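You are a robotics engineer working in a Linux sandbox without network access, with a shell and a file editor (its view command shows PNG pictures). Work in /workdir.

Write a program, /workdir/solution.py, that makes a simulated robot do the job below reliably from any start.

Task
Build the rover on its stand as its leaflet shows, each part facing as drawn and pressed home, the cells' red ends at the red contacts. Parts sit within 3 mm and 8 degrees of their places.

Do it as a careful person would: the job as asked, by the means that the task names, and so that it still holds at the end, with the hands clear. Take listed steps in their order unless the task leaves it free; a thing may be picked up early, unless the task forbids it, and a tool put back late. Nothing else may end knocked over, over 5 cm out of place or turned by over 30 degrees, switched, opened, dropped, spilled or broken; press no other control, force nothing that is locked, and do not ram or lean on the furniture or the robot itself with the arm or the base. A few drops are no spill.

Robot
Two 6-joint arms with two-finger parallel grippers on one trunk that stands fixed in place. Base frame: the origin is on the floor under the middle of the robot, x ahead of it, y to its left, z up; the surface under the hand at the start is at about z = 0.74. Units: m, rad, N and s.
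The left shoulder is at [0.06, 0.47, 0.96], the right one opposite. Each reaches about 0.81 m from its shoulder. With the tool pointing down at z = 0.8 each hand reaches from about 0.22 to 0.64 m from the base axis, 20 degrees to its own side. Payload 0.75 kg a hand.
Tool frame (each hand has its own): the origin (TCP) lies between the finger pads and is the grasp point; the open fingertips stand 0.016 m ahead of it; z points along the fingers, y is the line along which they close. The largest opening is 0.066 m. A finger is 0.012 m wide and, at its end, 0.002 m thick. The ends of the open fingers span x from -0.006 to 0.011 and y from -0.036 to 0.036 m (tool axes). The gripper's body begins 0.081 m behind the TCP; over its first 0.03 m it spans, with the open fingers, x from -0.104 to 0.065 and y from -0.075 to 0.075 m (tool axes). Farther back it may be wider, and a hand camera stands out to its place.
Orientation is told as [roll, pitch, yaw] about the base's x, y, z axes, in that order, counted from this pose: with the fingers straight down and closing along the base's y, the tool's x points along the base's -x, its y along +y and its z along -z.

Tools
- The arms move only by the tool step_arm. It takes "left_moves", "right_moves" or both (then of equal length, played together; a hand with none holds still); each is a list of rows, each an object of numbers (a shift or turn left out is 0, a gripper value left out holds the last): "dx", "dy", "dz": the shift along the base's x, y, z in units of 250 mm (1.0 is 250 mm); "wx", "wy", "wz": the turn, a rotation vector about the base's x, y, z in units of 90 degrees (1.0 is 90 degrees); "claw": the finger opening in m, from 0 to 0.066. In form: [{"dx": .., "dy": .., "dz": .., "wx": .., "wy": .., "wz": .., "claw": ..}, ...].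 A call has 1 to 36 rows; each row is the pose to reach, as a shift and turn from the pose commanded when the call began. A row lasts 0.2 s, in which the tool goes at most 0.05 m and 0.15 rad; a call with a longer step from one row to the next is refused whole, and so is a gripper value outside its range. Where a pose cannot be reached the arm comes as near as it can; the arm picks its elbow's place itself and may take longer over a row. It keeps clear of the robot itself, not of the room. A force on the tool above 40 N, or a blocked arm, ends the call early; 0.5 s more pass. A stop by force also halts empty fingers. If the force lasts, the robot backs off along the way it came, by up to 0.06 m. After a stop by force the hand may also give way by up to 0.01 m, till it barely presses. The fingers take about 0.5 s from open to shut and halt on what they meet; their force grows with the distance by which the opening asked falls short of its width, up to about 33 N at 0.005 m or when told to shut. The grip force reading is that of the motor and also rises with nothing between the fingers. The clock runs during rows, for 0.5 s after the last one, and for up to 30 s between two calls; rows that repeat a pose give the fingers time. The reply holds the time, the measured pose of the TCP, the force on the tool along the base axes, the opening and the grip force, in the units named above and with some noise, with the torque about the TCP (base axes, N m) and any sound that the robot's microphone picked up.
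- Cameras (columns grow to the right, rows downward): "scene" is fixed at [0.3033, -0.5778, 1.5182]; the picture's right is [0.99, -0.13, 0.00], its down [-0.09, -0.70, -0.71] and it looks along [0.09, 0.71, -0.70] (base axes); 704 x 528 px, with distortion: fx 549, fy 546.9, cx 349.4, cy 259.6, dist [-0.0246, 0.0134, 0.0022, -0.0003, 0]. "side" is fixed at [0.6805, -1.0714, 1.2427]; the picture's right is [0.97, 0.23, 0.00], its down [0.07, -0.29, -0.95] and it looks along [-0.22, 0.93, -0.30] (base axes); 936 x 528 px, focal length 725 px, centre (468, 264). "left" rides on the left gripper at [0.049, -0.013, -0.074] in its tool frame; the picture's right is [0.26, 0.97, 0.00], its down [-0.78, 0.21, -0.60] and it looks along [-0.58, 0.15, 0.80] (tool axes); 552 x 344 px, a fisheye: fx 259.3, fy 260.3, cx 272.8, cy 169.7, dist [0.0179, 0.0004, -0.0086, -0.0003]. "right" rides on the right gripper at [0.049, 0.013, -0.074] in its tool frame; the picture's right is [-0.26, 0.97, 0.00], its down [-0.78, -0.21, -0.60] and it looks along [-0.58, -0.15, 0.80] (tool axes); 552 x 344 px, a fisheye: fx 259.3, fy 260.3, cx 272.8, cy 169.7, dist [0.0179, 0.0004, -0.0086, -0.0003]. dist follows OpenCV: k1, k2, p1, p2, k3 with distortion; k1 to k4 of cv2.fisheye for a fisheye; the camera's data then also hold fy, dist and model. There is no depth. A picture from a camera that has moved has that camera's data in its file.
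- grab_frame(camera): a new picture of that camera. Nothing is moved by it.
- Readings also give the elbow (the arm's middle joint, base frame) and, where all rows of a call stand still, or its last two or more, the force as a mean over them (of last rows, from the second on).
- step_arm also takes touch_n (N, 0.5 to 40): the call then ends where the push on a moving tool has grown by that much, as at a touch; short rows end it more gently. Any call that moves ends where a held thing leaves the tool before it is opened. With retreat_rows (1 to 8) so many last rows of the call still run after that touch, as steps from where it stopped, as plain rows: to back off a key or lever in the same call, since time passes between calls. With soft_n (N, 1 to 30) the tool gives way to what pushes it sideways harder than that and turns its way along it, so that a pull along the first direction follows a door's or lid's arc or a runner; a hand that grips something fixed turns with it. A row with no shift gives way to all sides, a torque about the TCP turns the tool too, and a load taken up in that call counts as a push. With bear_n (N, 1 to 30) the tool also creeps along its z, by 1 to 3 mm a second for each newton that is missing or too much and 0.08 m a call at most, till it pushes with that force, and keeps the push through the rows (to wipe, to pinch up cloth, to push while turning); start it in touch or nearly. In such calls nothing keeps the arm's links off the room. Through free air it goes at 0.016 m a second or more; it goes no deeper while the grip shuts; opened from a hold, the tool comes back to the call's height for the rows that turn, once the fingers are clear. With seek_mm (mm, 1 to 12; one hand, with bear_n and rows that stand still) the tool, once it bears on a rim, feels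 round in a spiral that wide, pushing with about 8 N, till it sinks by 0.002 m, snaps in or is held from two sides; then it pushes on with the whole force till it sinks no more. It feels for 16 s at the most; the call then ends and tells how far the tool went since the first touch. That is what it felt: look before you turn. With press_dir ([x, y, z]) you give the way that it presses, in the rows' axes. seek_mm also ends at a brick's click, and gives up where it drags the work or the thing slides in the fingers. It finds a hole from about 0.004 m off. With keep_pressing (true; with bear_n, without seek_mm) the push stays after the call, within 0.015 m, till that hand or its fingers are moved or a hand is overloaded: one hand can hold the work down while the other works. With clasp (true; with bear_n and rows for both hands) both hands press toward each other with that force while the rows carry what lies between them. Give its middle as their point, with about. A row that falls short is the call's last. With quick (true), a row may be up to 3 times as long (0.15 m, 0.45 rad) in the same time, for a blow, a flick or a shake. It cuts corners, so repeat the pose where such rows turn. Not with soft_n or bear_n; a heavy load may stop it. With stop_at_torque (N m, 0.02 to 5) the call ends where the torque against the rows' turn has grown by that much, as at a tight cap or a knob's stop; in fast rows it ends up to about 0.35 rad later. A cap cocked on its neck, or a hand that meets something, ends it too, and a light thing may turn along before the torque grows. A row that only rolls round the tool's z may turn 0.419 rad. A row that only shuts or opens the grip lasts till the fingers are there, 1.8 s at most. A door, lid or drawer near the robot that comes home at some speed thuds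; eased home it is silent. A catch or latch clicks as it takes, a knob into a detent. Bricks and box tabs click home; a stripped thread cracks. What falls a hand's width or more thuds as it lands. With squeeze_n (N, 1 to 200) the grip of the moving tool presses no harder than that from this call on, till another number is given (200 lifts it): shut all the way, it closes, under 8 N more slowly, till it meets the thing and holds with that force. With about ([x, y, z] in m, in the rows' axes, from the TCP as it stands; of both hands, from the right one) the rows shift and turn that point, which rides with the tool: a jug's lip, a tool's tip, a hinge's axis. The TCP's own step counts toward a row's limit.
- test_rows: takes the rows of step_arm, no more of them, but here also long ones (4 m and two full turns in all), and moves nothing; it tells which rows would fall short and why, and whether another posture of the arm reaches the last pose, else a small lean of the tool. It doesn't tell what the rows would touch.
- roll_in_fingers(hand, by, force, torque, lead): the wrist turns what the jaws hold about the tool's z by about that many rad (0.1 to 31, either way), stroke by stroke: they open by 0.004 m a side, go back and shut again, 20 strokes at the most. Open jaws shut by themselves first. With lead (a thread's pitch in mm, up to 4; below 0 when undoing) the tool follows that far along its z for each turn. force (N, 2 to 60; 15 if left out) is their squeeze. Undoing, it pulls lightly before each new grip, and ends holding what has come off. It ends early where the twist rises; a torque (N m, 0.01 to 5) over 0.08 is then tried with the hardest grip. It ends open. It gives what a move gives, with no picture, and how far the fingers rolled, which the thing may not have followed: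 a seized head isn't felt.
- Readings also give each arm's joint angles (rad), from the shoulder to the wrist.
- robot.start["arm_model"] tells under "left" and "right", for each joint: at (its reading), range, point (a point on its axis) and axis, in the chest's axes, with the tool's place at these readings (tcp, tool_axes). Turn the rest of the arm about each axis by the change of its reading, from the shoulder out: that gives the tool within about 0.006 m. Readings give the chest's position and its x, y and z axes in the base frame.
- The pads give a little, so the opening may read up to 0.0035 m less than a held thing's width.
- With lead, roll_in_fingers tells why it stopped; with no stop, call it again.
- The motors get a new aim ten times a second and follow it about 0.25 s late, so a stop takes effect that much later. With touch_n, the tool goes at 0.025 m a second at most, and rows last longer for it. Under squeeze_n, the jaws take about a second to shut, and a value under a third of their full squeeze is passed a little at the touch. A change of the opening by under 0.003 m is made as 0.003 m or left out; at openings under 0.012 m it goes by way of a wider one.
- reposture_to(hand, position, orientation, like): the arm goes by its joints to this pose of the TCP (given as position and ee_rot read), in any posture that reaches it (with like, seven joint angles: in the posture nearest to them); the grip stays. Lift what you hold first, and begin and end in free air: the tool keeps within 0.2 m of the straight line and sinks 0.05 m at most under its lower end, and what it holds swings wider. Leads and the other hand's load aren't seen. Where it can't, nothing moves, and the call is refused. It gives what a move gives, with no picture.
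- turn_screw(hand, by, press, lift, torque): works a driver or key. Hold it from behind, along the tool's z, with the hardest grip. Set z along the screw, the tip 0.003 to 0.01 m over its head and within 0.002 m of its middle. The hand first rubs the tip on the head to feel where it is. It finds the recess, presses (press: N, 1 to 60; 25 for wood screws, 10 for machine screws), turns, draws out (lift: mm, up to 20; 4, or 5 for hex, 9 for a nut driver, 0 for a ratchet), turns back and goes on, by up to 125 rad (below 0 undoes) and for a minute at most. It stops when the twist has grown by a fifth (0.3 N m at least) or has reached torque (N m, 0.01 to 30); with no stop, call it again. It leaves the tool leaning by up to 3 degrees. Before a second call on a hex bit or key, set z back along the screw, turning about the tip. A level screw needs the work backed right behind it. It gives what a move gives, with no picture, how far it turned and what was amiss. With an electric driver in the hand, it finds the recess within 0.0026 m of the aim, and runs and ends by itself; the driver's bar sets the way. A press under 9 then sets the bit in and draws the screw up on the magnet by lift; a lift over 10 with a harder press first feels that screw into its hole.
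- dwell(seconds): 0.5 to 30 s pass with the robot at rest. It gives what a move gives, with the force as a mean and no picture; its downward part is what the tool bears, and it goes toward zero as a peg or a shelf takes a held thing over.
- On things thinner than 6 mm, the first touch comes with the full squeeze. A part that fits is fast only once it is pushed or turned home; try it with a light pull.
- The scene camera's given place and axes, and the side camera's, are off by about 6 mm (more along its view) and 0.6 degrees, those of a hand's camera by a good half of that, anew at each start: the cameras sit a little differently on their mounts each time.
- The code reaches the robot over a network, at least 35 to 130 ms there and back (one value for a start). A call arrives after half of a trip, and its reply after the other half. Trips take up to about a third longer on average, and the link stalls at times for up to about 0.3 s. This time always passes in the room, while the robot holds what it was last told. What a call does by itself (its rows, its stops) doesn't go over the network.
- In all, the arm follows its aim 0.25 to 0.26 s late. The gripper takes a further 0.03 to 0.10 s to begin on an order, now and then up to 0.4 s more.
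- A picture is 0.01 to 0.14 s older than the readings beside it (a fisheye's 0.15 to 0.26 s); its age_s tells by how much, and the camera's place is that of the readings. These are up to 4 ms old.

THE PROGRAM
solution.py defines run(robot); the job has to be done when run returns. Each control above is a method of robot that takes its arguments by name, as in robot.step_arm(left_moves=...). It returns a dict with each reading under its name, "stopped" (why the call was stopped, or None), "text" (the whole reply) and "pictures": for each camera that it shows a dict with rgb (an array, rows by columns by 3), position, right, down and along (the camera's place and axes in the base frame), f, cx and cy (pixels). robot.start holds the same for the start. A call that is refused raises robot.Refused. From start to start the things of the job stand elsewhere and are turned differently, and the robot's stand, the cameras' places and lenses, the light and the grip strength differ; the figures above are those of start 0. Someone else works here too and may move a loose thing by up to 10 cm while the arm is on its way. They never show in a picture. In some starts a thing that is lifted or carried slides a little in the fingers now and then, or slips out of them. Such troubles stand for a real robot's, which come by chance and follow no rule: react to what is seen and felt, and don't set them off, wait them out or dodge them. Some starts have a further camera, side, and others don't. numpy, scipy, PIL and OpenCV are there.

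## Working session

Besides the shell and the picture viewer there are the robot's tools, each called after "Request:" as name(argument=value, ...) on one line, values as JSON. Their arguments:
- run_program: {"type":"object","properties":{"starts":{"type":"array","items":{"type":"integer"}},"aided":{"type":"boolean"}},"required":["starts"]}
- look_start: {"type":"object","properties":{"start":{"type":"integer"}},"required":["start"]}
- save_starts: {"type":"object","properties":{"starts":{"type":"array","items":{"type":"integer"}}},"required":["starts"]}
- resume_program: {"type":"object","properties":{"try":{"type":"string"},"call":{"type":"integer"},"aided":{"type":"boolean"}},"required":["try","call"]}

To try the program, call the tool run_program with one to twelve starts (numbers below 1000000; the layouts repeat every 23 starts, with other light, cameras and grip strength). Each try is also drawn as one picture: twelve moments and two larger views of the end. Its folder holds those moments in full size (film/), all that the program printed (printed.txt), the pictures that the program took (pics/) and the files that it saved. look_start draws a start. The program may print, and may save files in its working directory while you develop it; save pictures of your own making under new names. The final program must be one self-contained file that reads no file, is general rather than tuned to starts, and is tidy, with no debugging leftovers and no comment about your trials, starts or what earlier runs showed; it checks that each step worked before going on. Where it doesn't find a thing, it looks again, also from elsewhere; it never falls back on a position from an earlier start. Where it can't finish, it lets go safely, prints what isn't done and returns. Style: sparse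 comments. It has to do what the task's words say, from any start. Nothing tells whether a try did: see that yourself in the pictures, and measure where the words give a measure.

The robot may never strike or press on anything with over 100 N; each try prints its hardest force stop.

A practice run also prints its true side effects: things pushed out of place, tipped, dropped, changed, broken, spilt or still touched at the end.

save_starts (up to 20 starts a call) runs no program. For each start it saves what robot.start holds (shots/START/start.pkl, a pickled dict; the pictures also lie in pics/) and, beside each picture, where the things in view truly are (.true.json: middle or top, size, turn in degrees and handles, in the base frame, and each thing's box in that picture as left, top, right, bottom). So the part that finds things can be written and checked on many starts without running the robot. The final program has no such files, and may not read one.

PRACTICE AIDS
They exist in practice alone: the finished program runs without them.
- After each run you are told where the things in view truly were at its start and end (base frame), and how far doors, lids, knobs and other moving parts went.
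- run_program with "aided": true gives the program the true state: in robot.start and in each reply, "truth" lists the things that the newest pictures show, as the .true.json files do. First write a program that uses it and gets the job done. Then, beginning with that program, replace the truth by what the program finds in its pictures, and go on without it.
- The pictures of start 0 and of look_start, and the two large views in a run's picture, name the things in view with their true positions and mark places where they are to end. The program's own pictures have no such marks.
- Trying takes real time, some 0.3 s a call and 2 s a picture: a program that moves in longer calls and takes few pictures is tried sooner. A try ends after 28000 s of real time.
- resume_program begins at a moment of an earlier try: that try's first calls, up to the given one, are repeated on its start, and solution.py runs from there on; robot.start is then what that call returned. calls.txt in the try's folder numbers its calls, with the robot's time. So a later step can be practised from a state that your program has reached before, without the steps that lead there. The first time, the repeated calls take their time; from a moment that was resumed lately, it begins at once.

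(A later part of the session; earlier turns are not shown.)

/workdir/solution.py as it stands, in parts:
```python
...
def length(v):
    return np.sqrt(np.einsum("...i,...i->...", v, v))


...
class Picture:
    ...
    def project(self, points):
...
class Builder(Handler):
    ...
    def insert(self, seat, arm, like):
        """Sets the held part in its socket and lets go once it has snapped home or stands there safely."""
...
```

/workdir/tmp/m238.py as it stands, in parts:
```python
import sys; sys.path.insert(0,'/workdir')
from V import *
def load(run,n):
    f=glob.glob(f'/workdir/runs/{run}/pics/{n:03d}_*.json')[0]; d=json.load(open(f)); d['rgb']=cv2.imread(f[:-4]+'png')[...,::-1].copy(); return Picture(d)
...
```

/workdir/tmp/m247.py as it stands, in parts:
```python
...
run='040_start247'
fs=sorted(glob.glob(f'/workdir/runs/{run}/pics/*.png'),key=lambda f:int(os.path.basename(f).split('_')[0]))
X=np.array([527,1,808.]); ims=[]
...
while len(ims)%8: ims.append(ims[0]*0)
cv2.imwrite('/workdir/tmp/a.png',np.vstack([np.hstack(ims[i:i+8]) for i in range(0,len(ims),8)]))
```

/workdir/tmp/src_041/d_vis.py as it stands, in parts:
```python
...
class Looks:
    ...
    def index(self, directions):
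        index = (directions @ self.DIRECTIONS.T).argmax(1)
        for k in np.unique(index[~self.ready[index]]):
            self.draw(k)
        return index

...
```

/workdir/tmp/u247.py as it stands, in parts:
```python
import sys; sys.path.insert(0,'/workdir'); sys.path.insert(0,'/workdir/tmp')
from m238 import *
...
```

```bash
cd /workdir; wc -c runs/041*/printed.txt | tail -10; cmp solution.py runs/041_start250/solution.py && echo same
cat > tmp/m252.py <<'E'
import sys; sys.path.insert(0,'/workdir'); sys.path.insert(0,'/workdir/tmp')
from m238 import *
rows=[]
for n0 in (252,254):
    run=f'041_start{n0}'
    fs=sorted(glob.glob(f'/workdir/runs/{run}/pics/*.png'),key=lambda f:int(os.path.basename(f).split('_')[0]))
    X=np.array([527,-49,808.]); ims=[]
    for f in fs[::-1]:
        n=int(os.path.basename(f).split('_')[0])
        if n==0: continue
        p=load(run,n); d=length(p.T[:3,3]-X)
        if d>300: continue
        uv=p.project(X[None]); uv=np.ravel(uv[0])[:2]
        im=cv2.imread(f); hsv=cv2.cvtColor(im,cv2.COLOR_BGR2HSV)
        m=((hsv[...,0]>155)&(hsv[...,0]<173)&(hsv[...,1]>90)&(hsv[...,2]>50)).astype(np.uint8)
        k,lab,st,cen=cv2.connectedComponentsWithStats(m)
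        c=[i for i in range(1,k) if st[i,4]>90 and length(cen[i]-uv)<50 and 25<cen[i][1]<320]
        if not c: continue
        i=max(c,key=lambda i:st[i,4]); r=int(260*28/d)
        q=cv2.getRectSubPix(im,(2*r,2*r),tuple(map(float,cen[i]))); q=cv2.resize((255*(q/255.)**.6).astype(np.uint8),(200,200),interpolation=cv2.INTER_CUBIC)
        t=f'{n0}:'+os.path.basename(f)[:-4]; cv2.putText(q,t,(3,16),0,.55,(0,0,0),3);cv2.putText(q,t,(3,16),0,.55,(0,255,255),1); ims.append(q)
        if len(ims)==16: break
    print(n0,os.path.basename(fs[-1]),len(ims))
    while len(ims)%8: ims.append(ims[0]*0)
    rows+=[np.hstack(ims[i:i+8]) for i in range(0,len(ims),8)]
cv2.imwrite('/workdir/tmp/a.png',np.vstack(rows))
E
OMP_NUM_THREADS=1 timeout 60 python tmp/m252.py
```

```text
0 runs/041_start250/printed.txt
0 runs/041_start251/printed.txt
0 runs/041_start252/printed.txt
0 runs/041_start253/printed.txt
0 runs/041_start254/printed.txt
0 runs/041_start255/printed.txt
0 runs/041_start256/printed.txt
0 runs/041_start257/printed.txt
0 runs/041_start258/printed.txt
0 total
same
252 1331_right.png 16
254 1346_right.png 16
```

View /workdir/runs/041_start252/film.png

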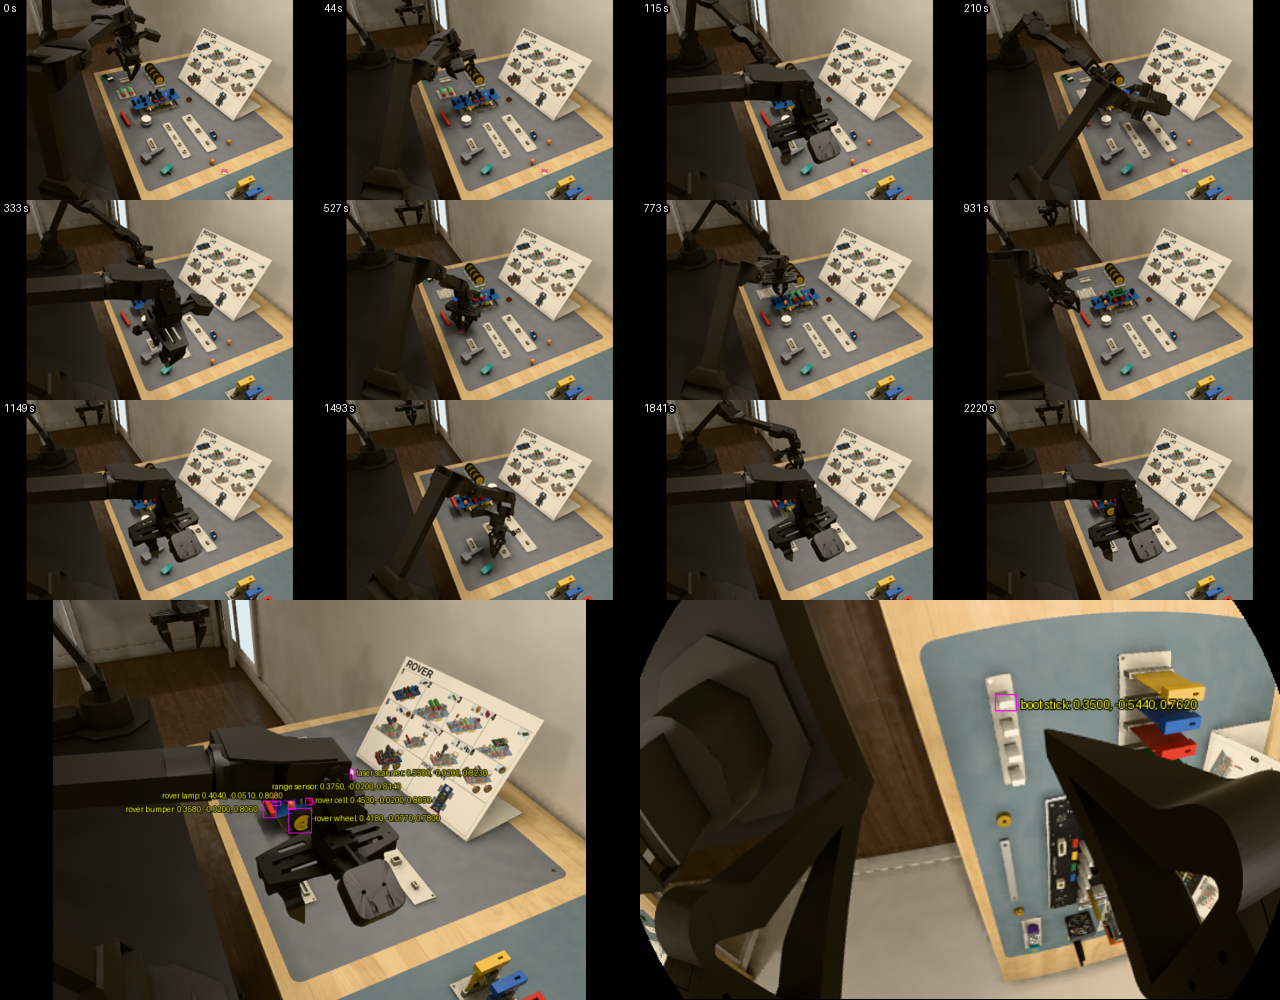

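View /workdir/tmp/a.png

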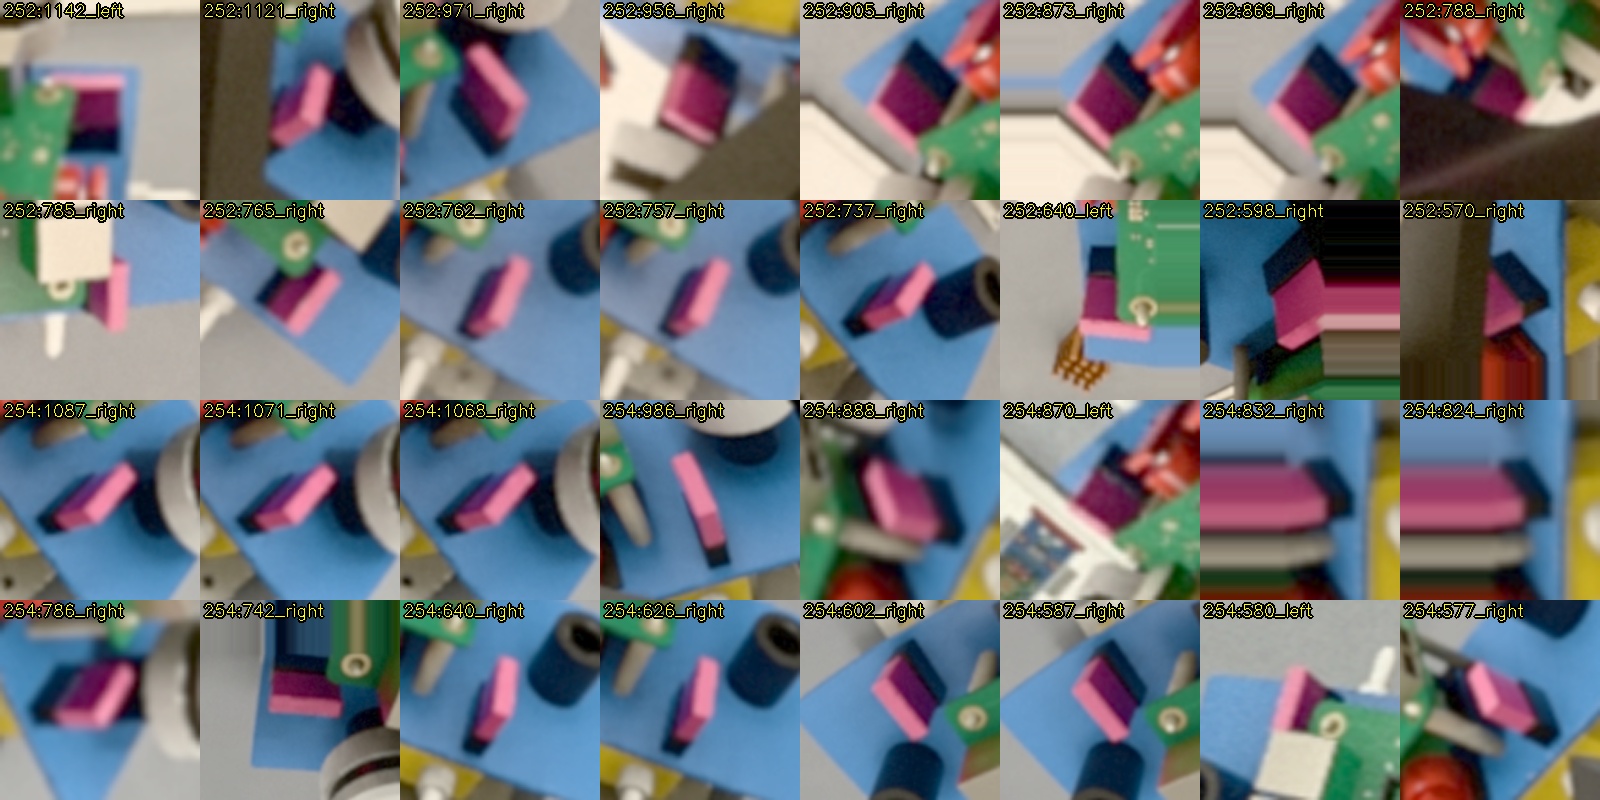

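```bash
cd /workdir; for r in runs/040_start249 runs/041_start25*; do echo -n "$r: "; ls $r/pics/*_scene.png | sed 's/.*\///;s/_scene.png//' | sort -n | tr '\n' ' '; echo; done; grep -n "overview()" solution.py; grep -n "#" solution.py | grep -i "start\b\|trial\|earlier\|run "
```

```text
runs/040_start249: 000 004 051 076 169 330 
runs/041_start250: 000 004 054 
runs/041_start251: 000 004 053 
runs/041_start252: 000 004 007 055 521 619 
runs/041_start253: 000 004 052 
runs/041_start254: 000 004 053 083 
runs/041_start255: 000 004 052 080 256 
runs/041_start256: 000 004 052 129 
runs/041_start257: 000 003 051 412 
runs/041_start258: 000 004 051 
1954:            chart = Chart(pictures + [self.overview()], self.easel, corners)
```

```bash
cd /workdir; python - <<'E'
import glob,os,cv2,numpy as np
ev=[('040_start249',169),('040_start249',330),('041_start252',521),('041_start252',619),('041_start255',256),('041_start256',129),('041_start257',412),('041_start254',83),('041_start255',80)]
rows=[]
for run,n in ev:
    fs=sorted(glob.glob(f'runs/{run}/pics/*.png'),key=lambda f:int(os.path.basename(f).split('_')[0]))
    i=[int(os.path.basename(f).split('_')[0]) for f in fs].index(n); ims=[]
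    for f in fs[i-7:i-1]:
        im=cv2.imread(f); im=cv2.resize((255*(im/255.)**.7).astype(np.uint8),(320,200),interpolation=cv2.INTER_AREA); t=run[-3:]+':'+os.path.basename(f)[:-4]
        cv2.putText(im,t,(3,16),0,.55,(0,0,0),3);cv2.putText(im,t,(3,16),0,.55,(0,255,255),1); ims.append(im)
    rows.append(np.hstack(ims))
cv2.imwrite('tmp/a.png',np.vstack(rows))
E
```

```text
(no output)
```

View /workdir/tmp/a.png

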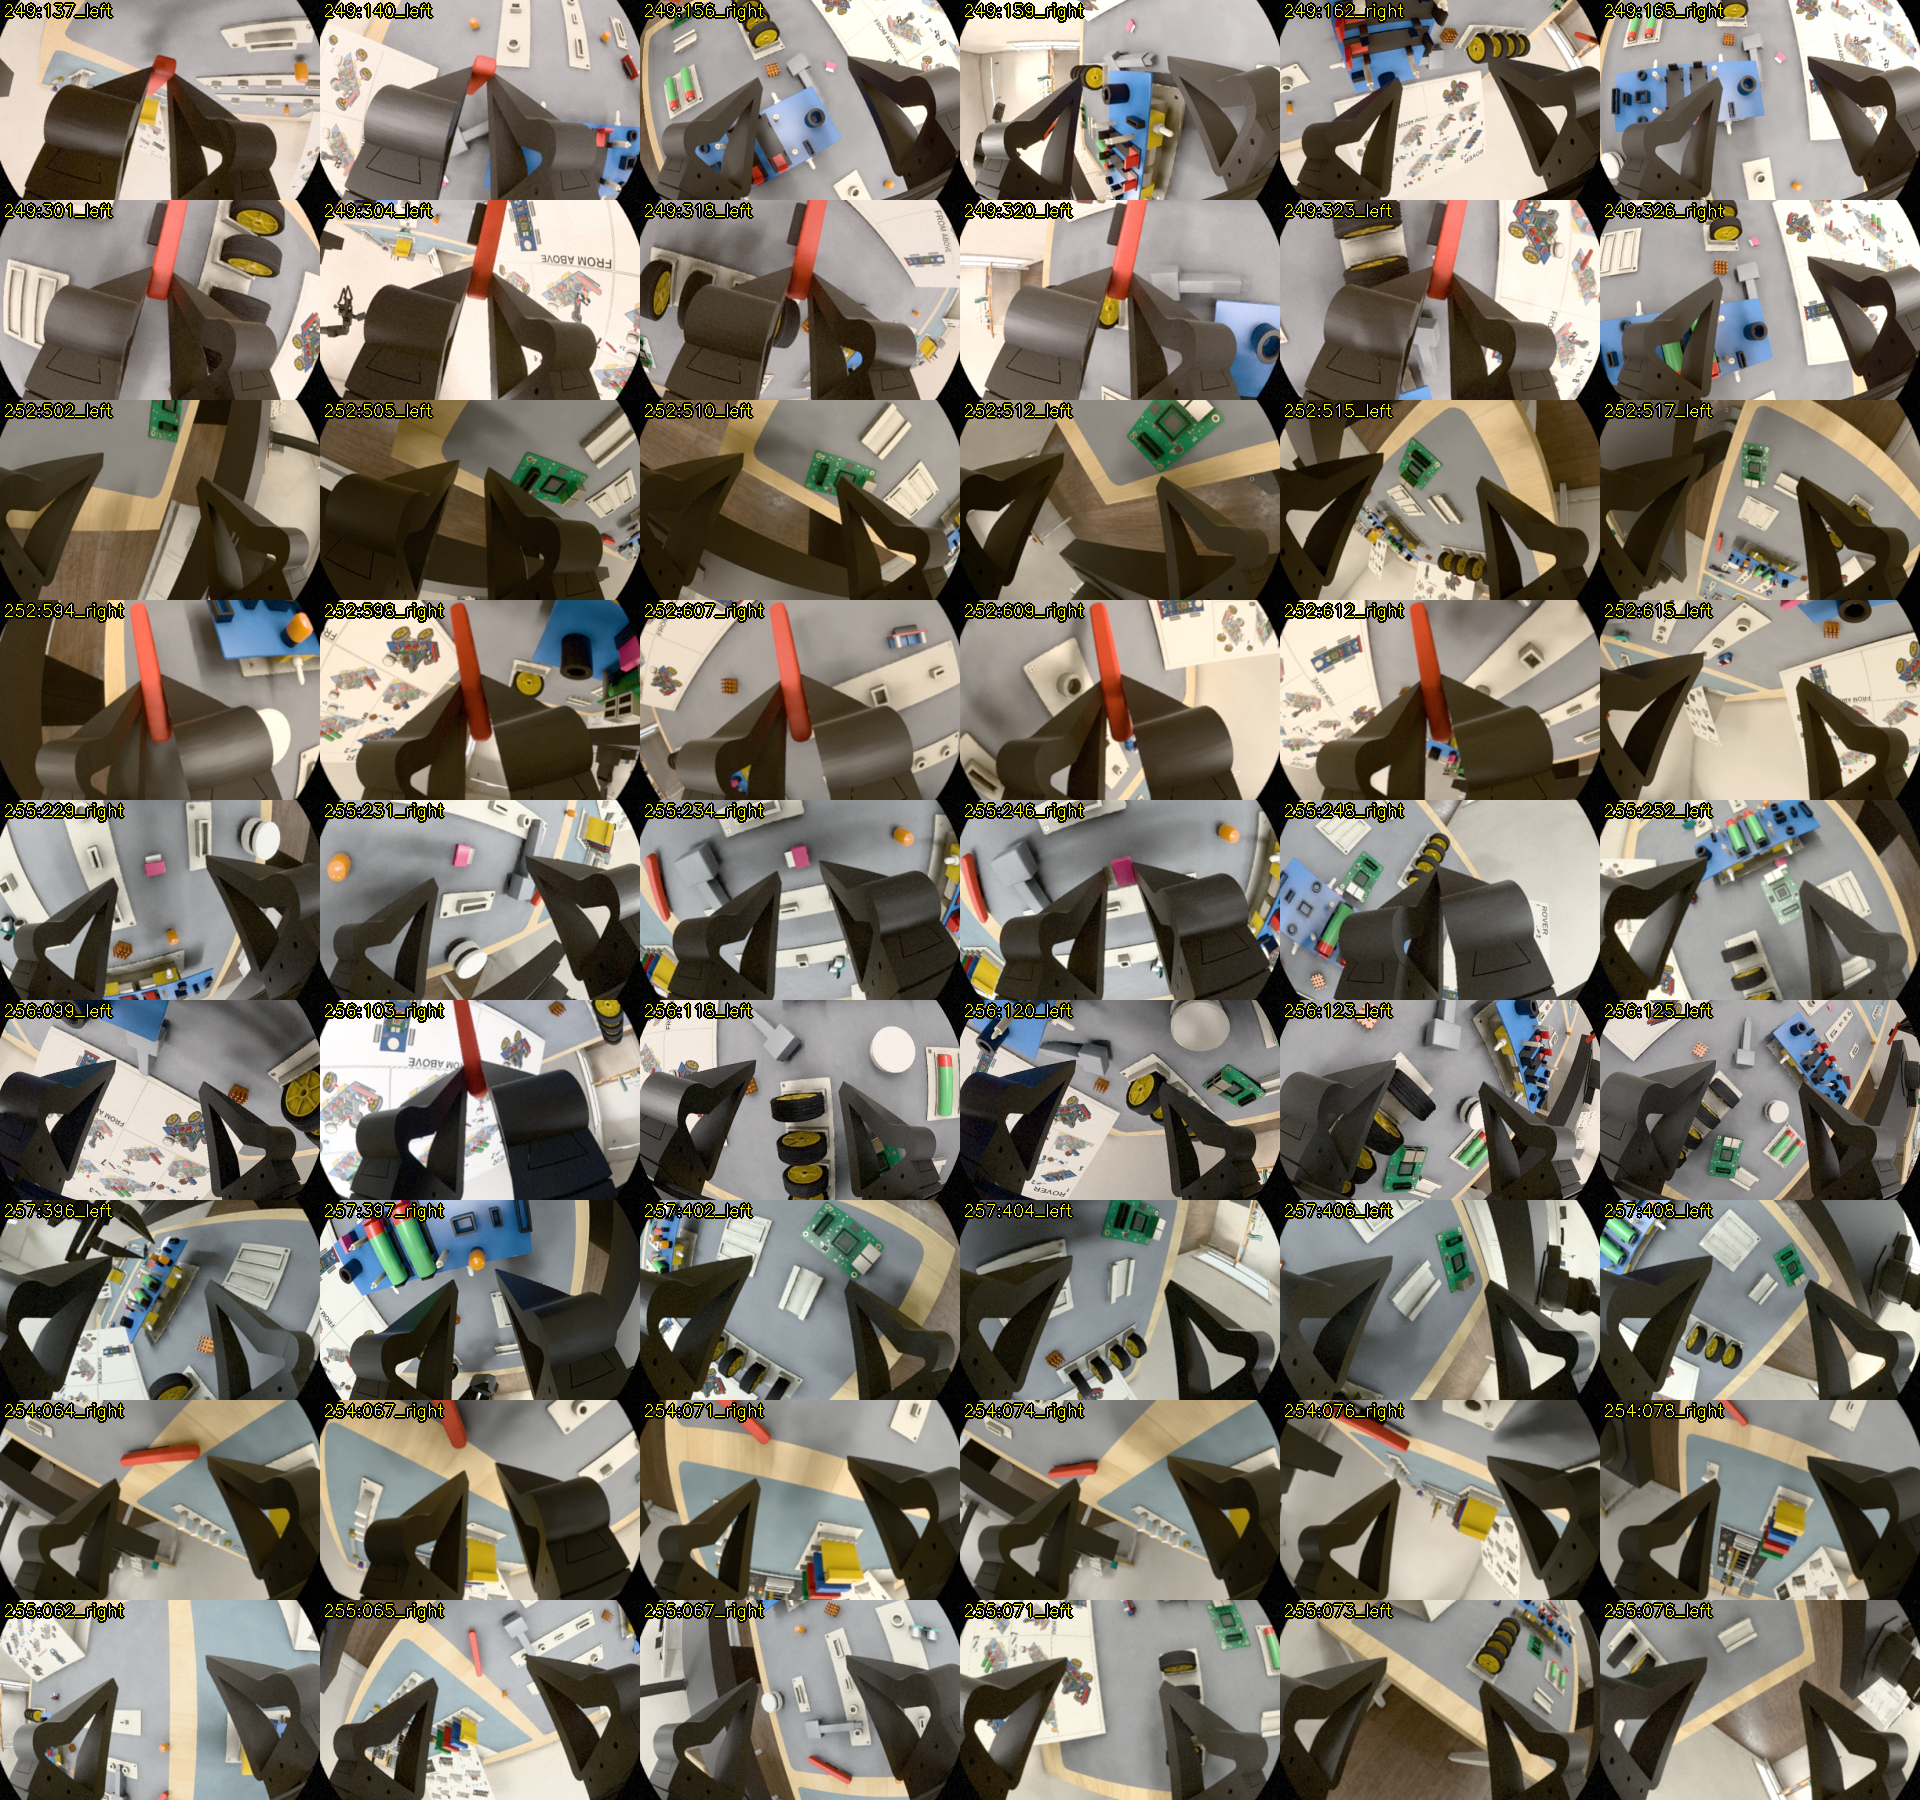

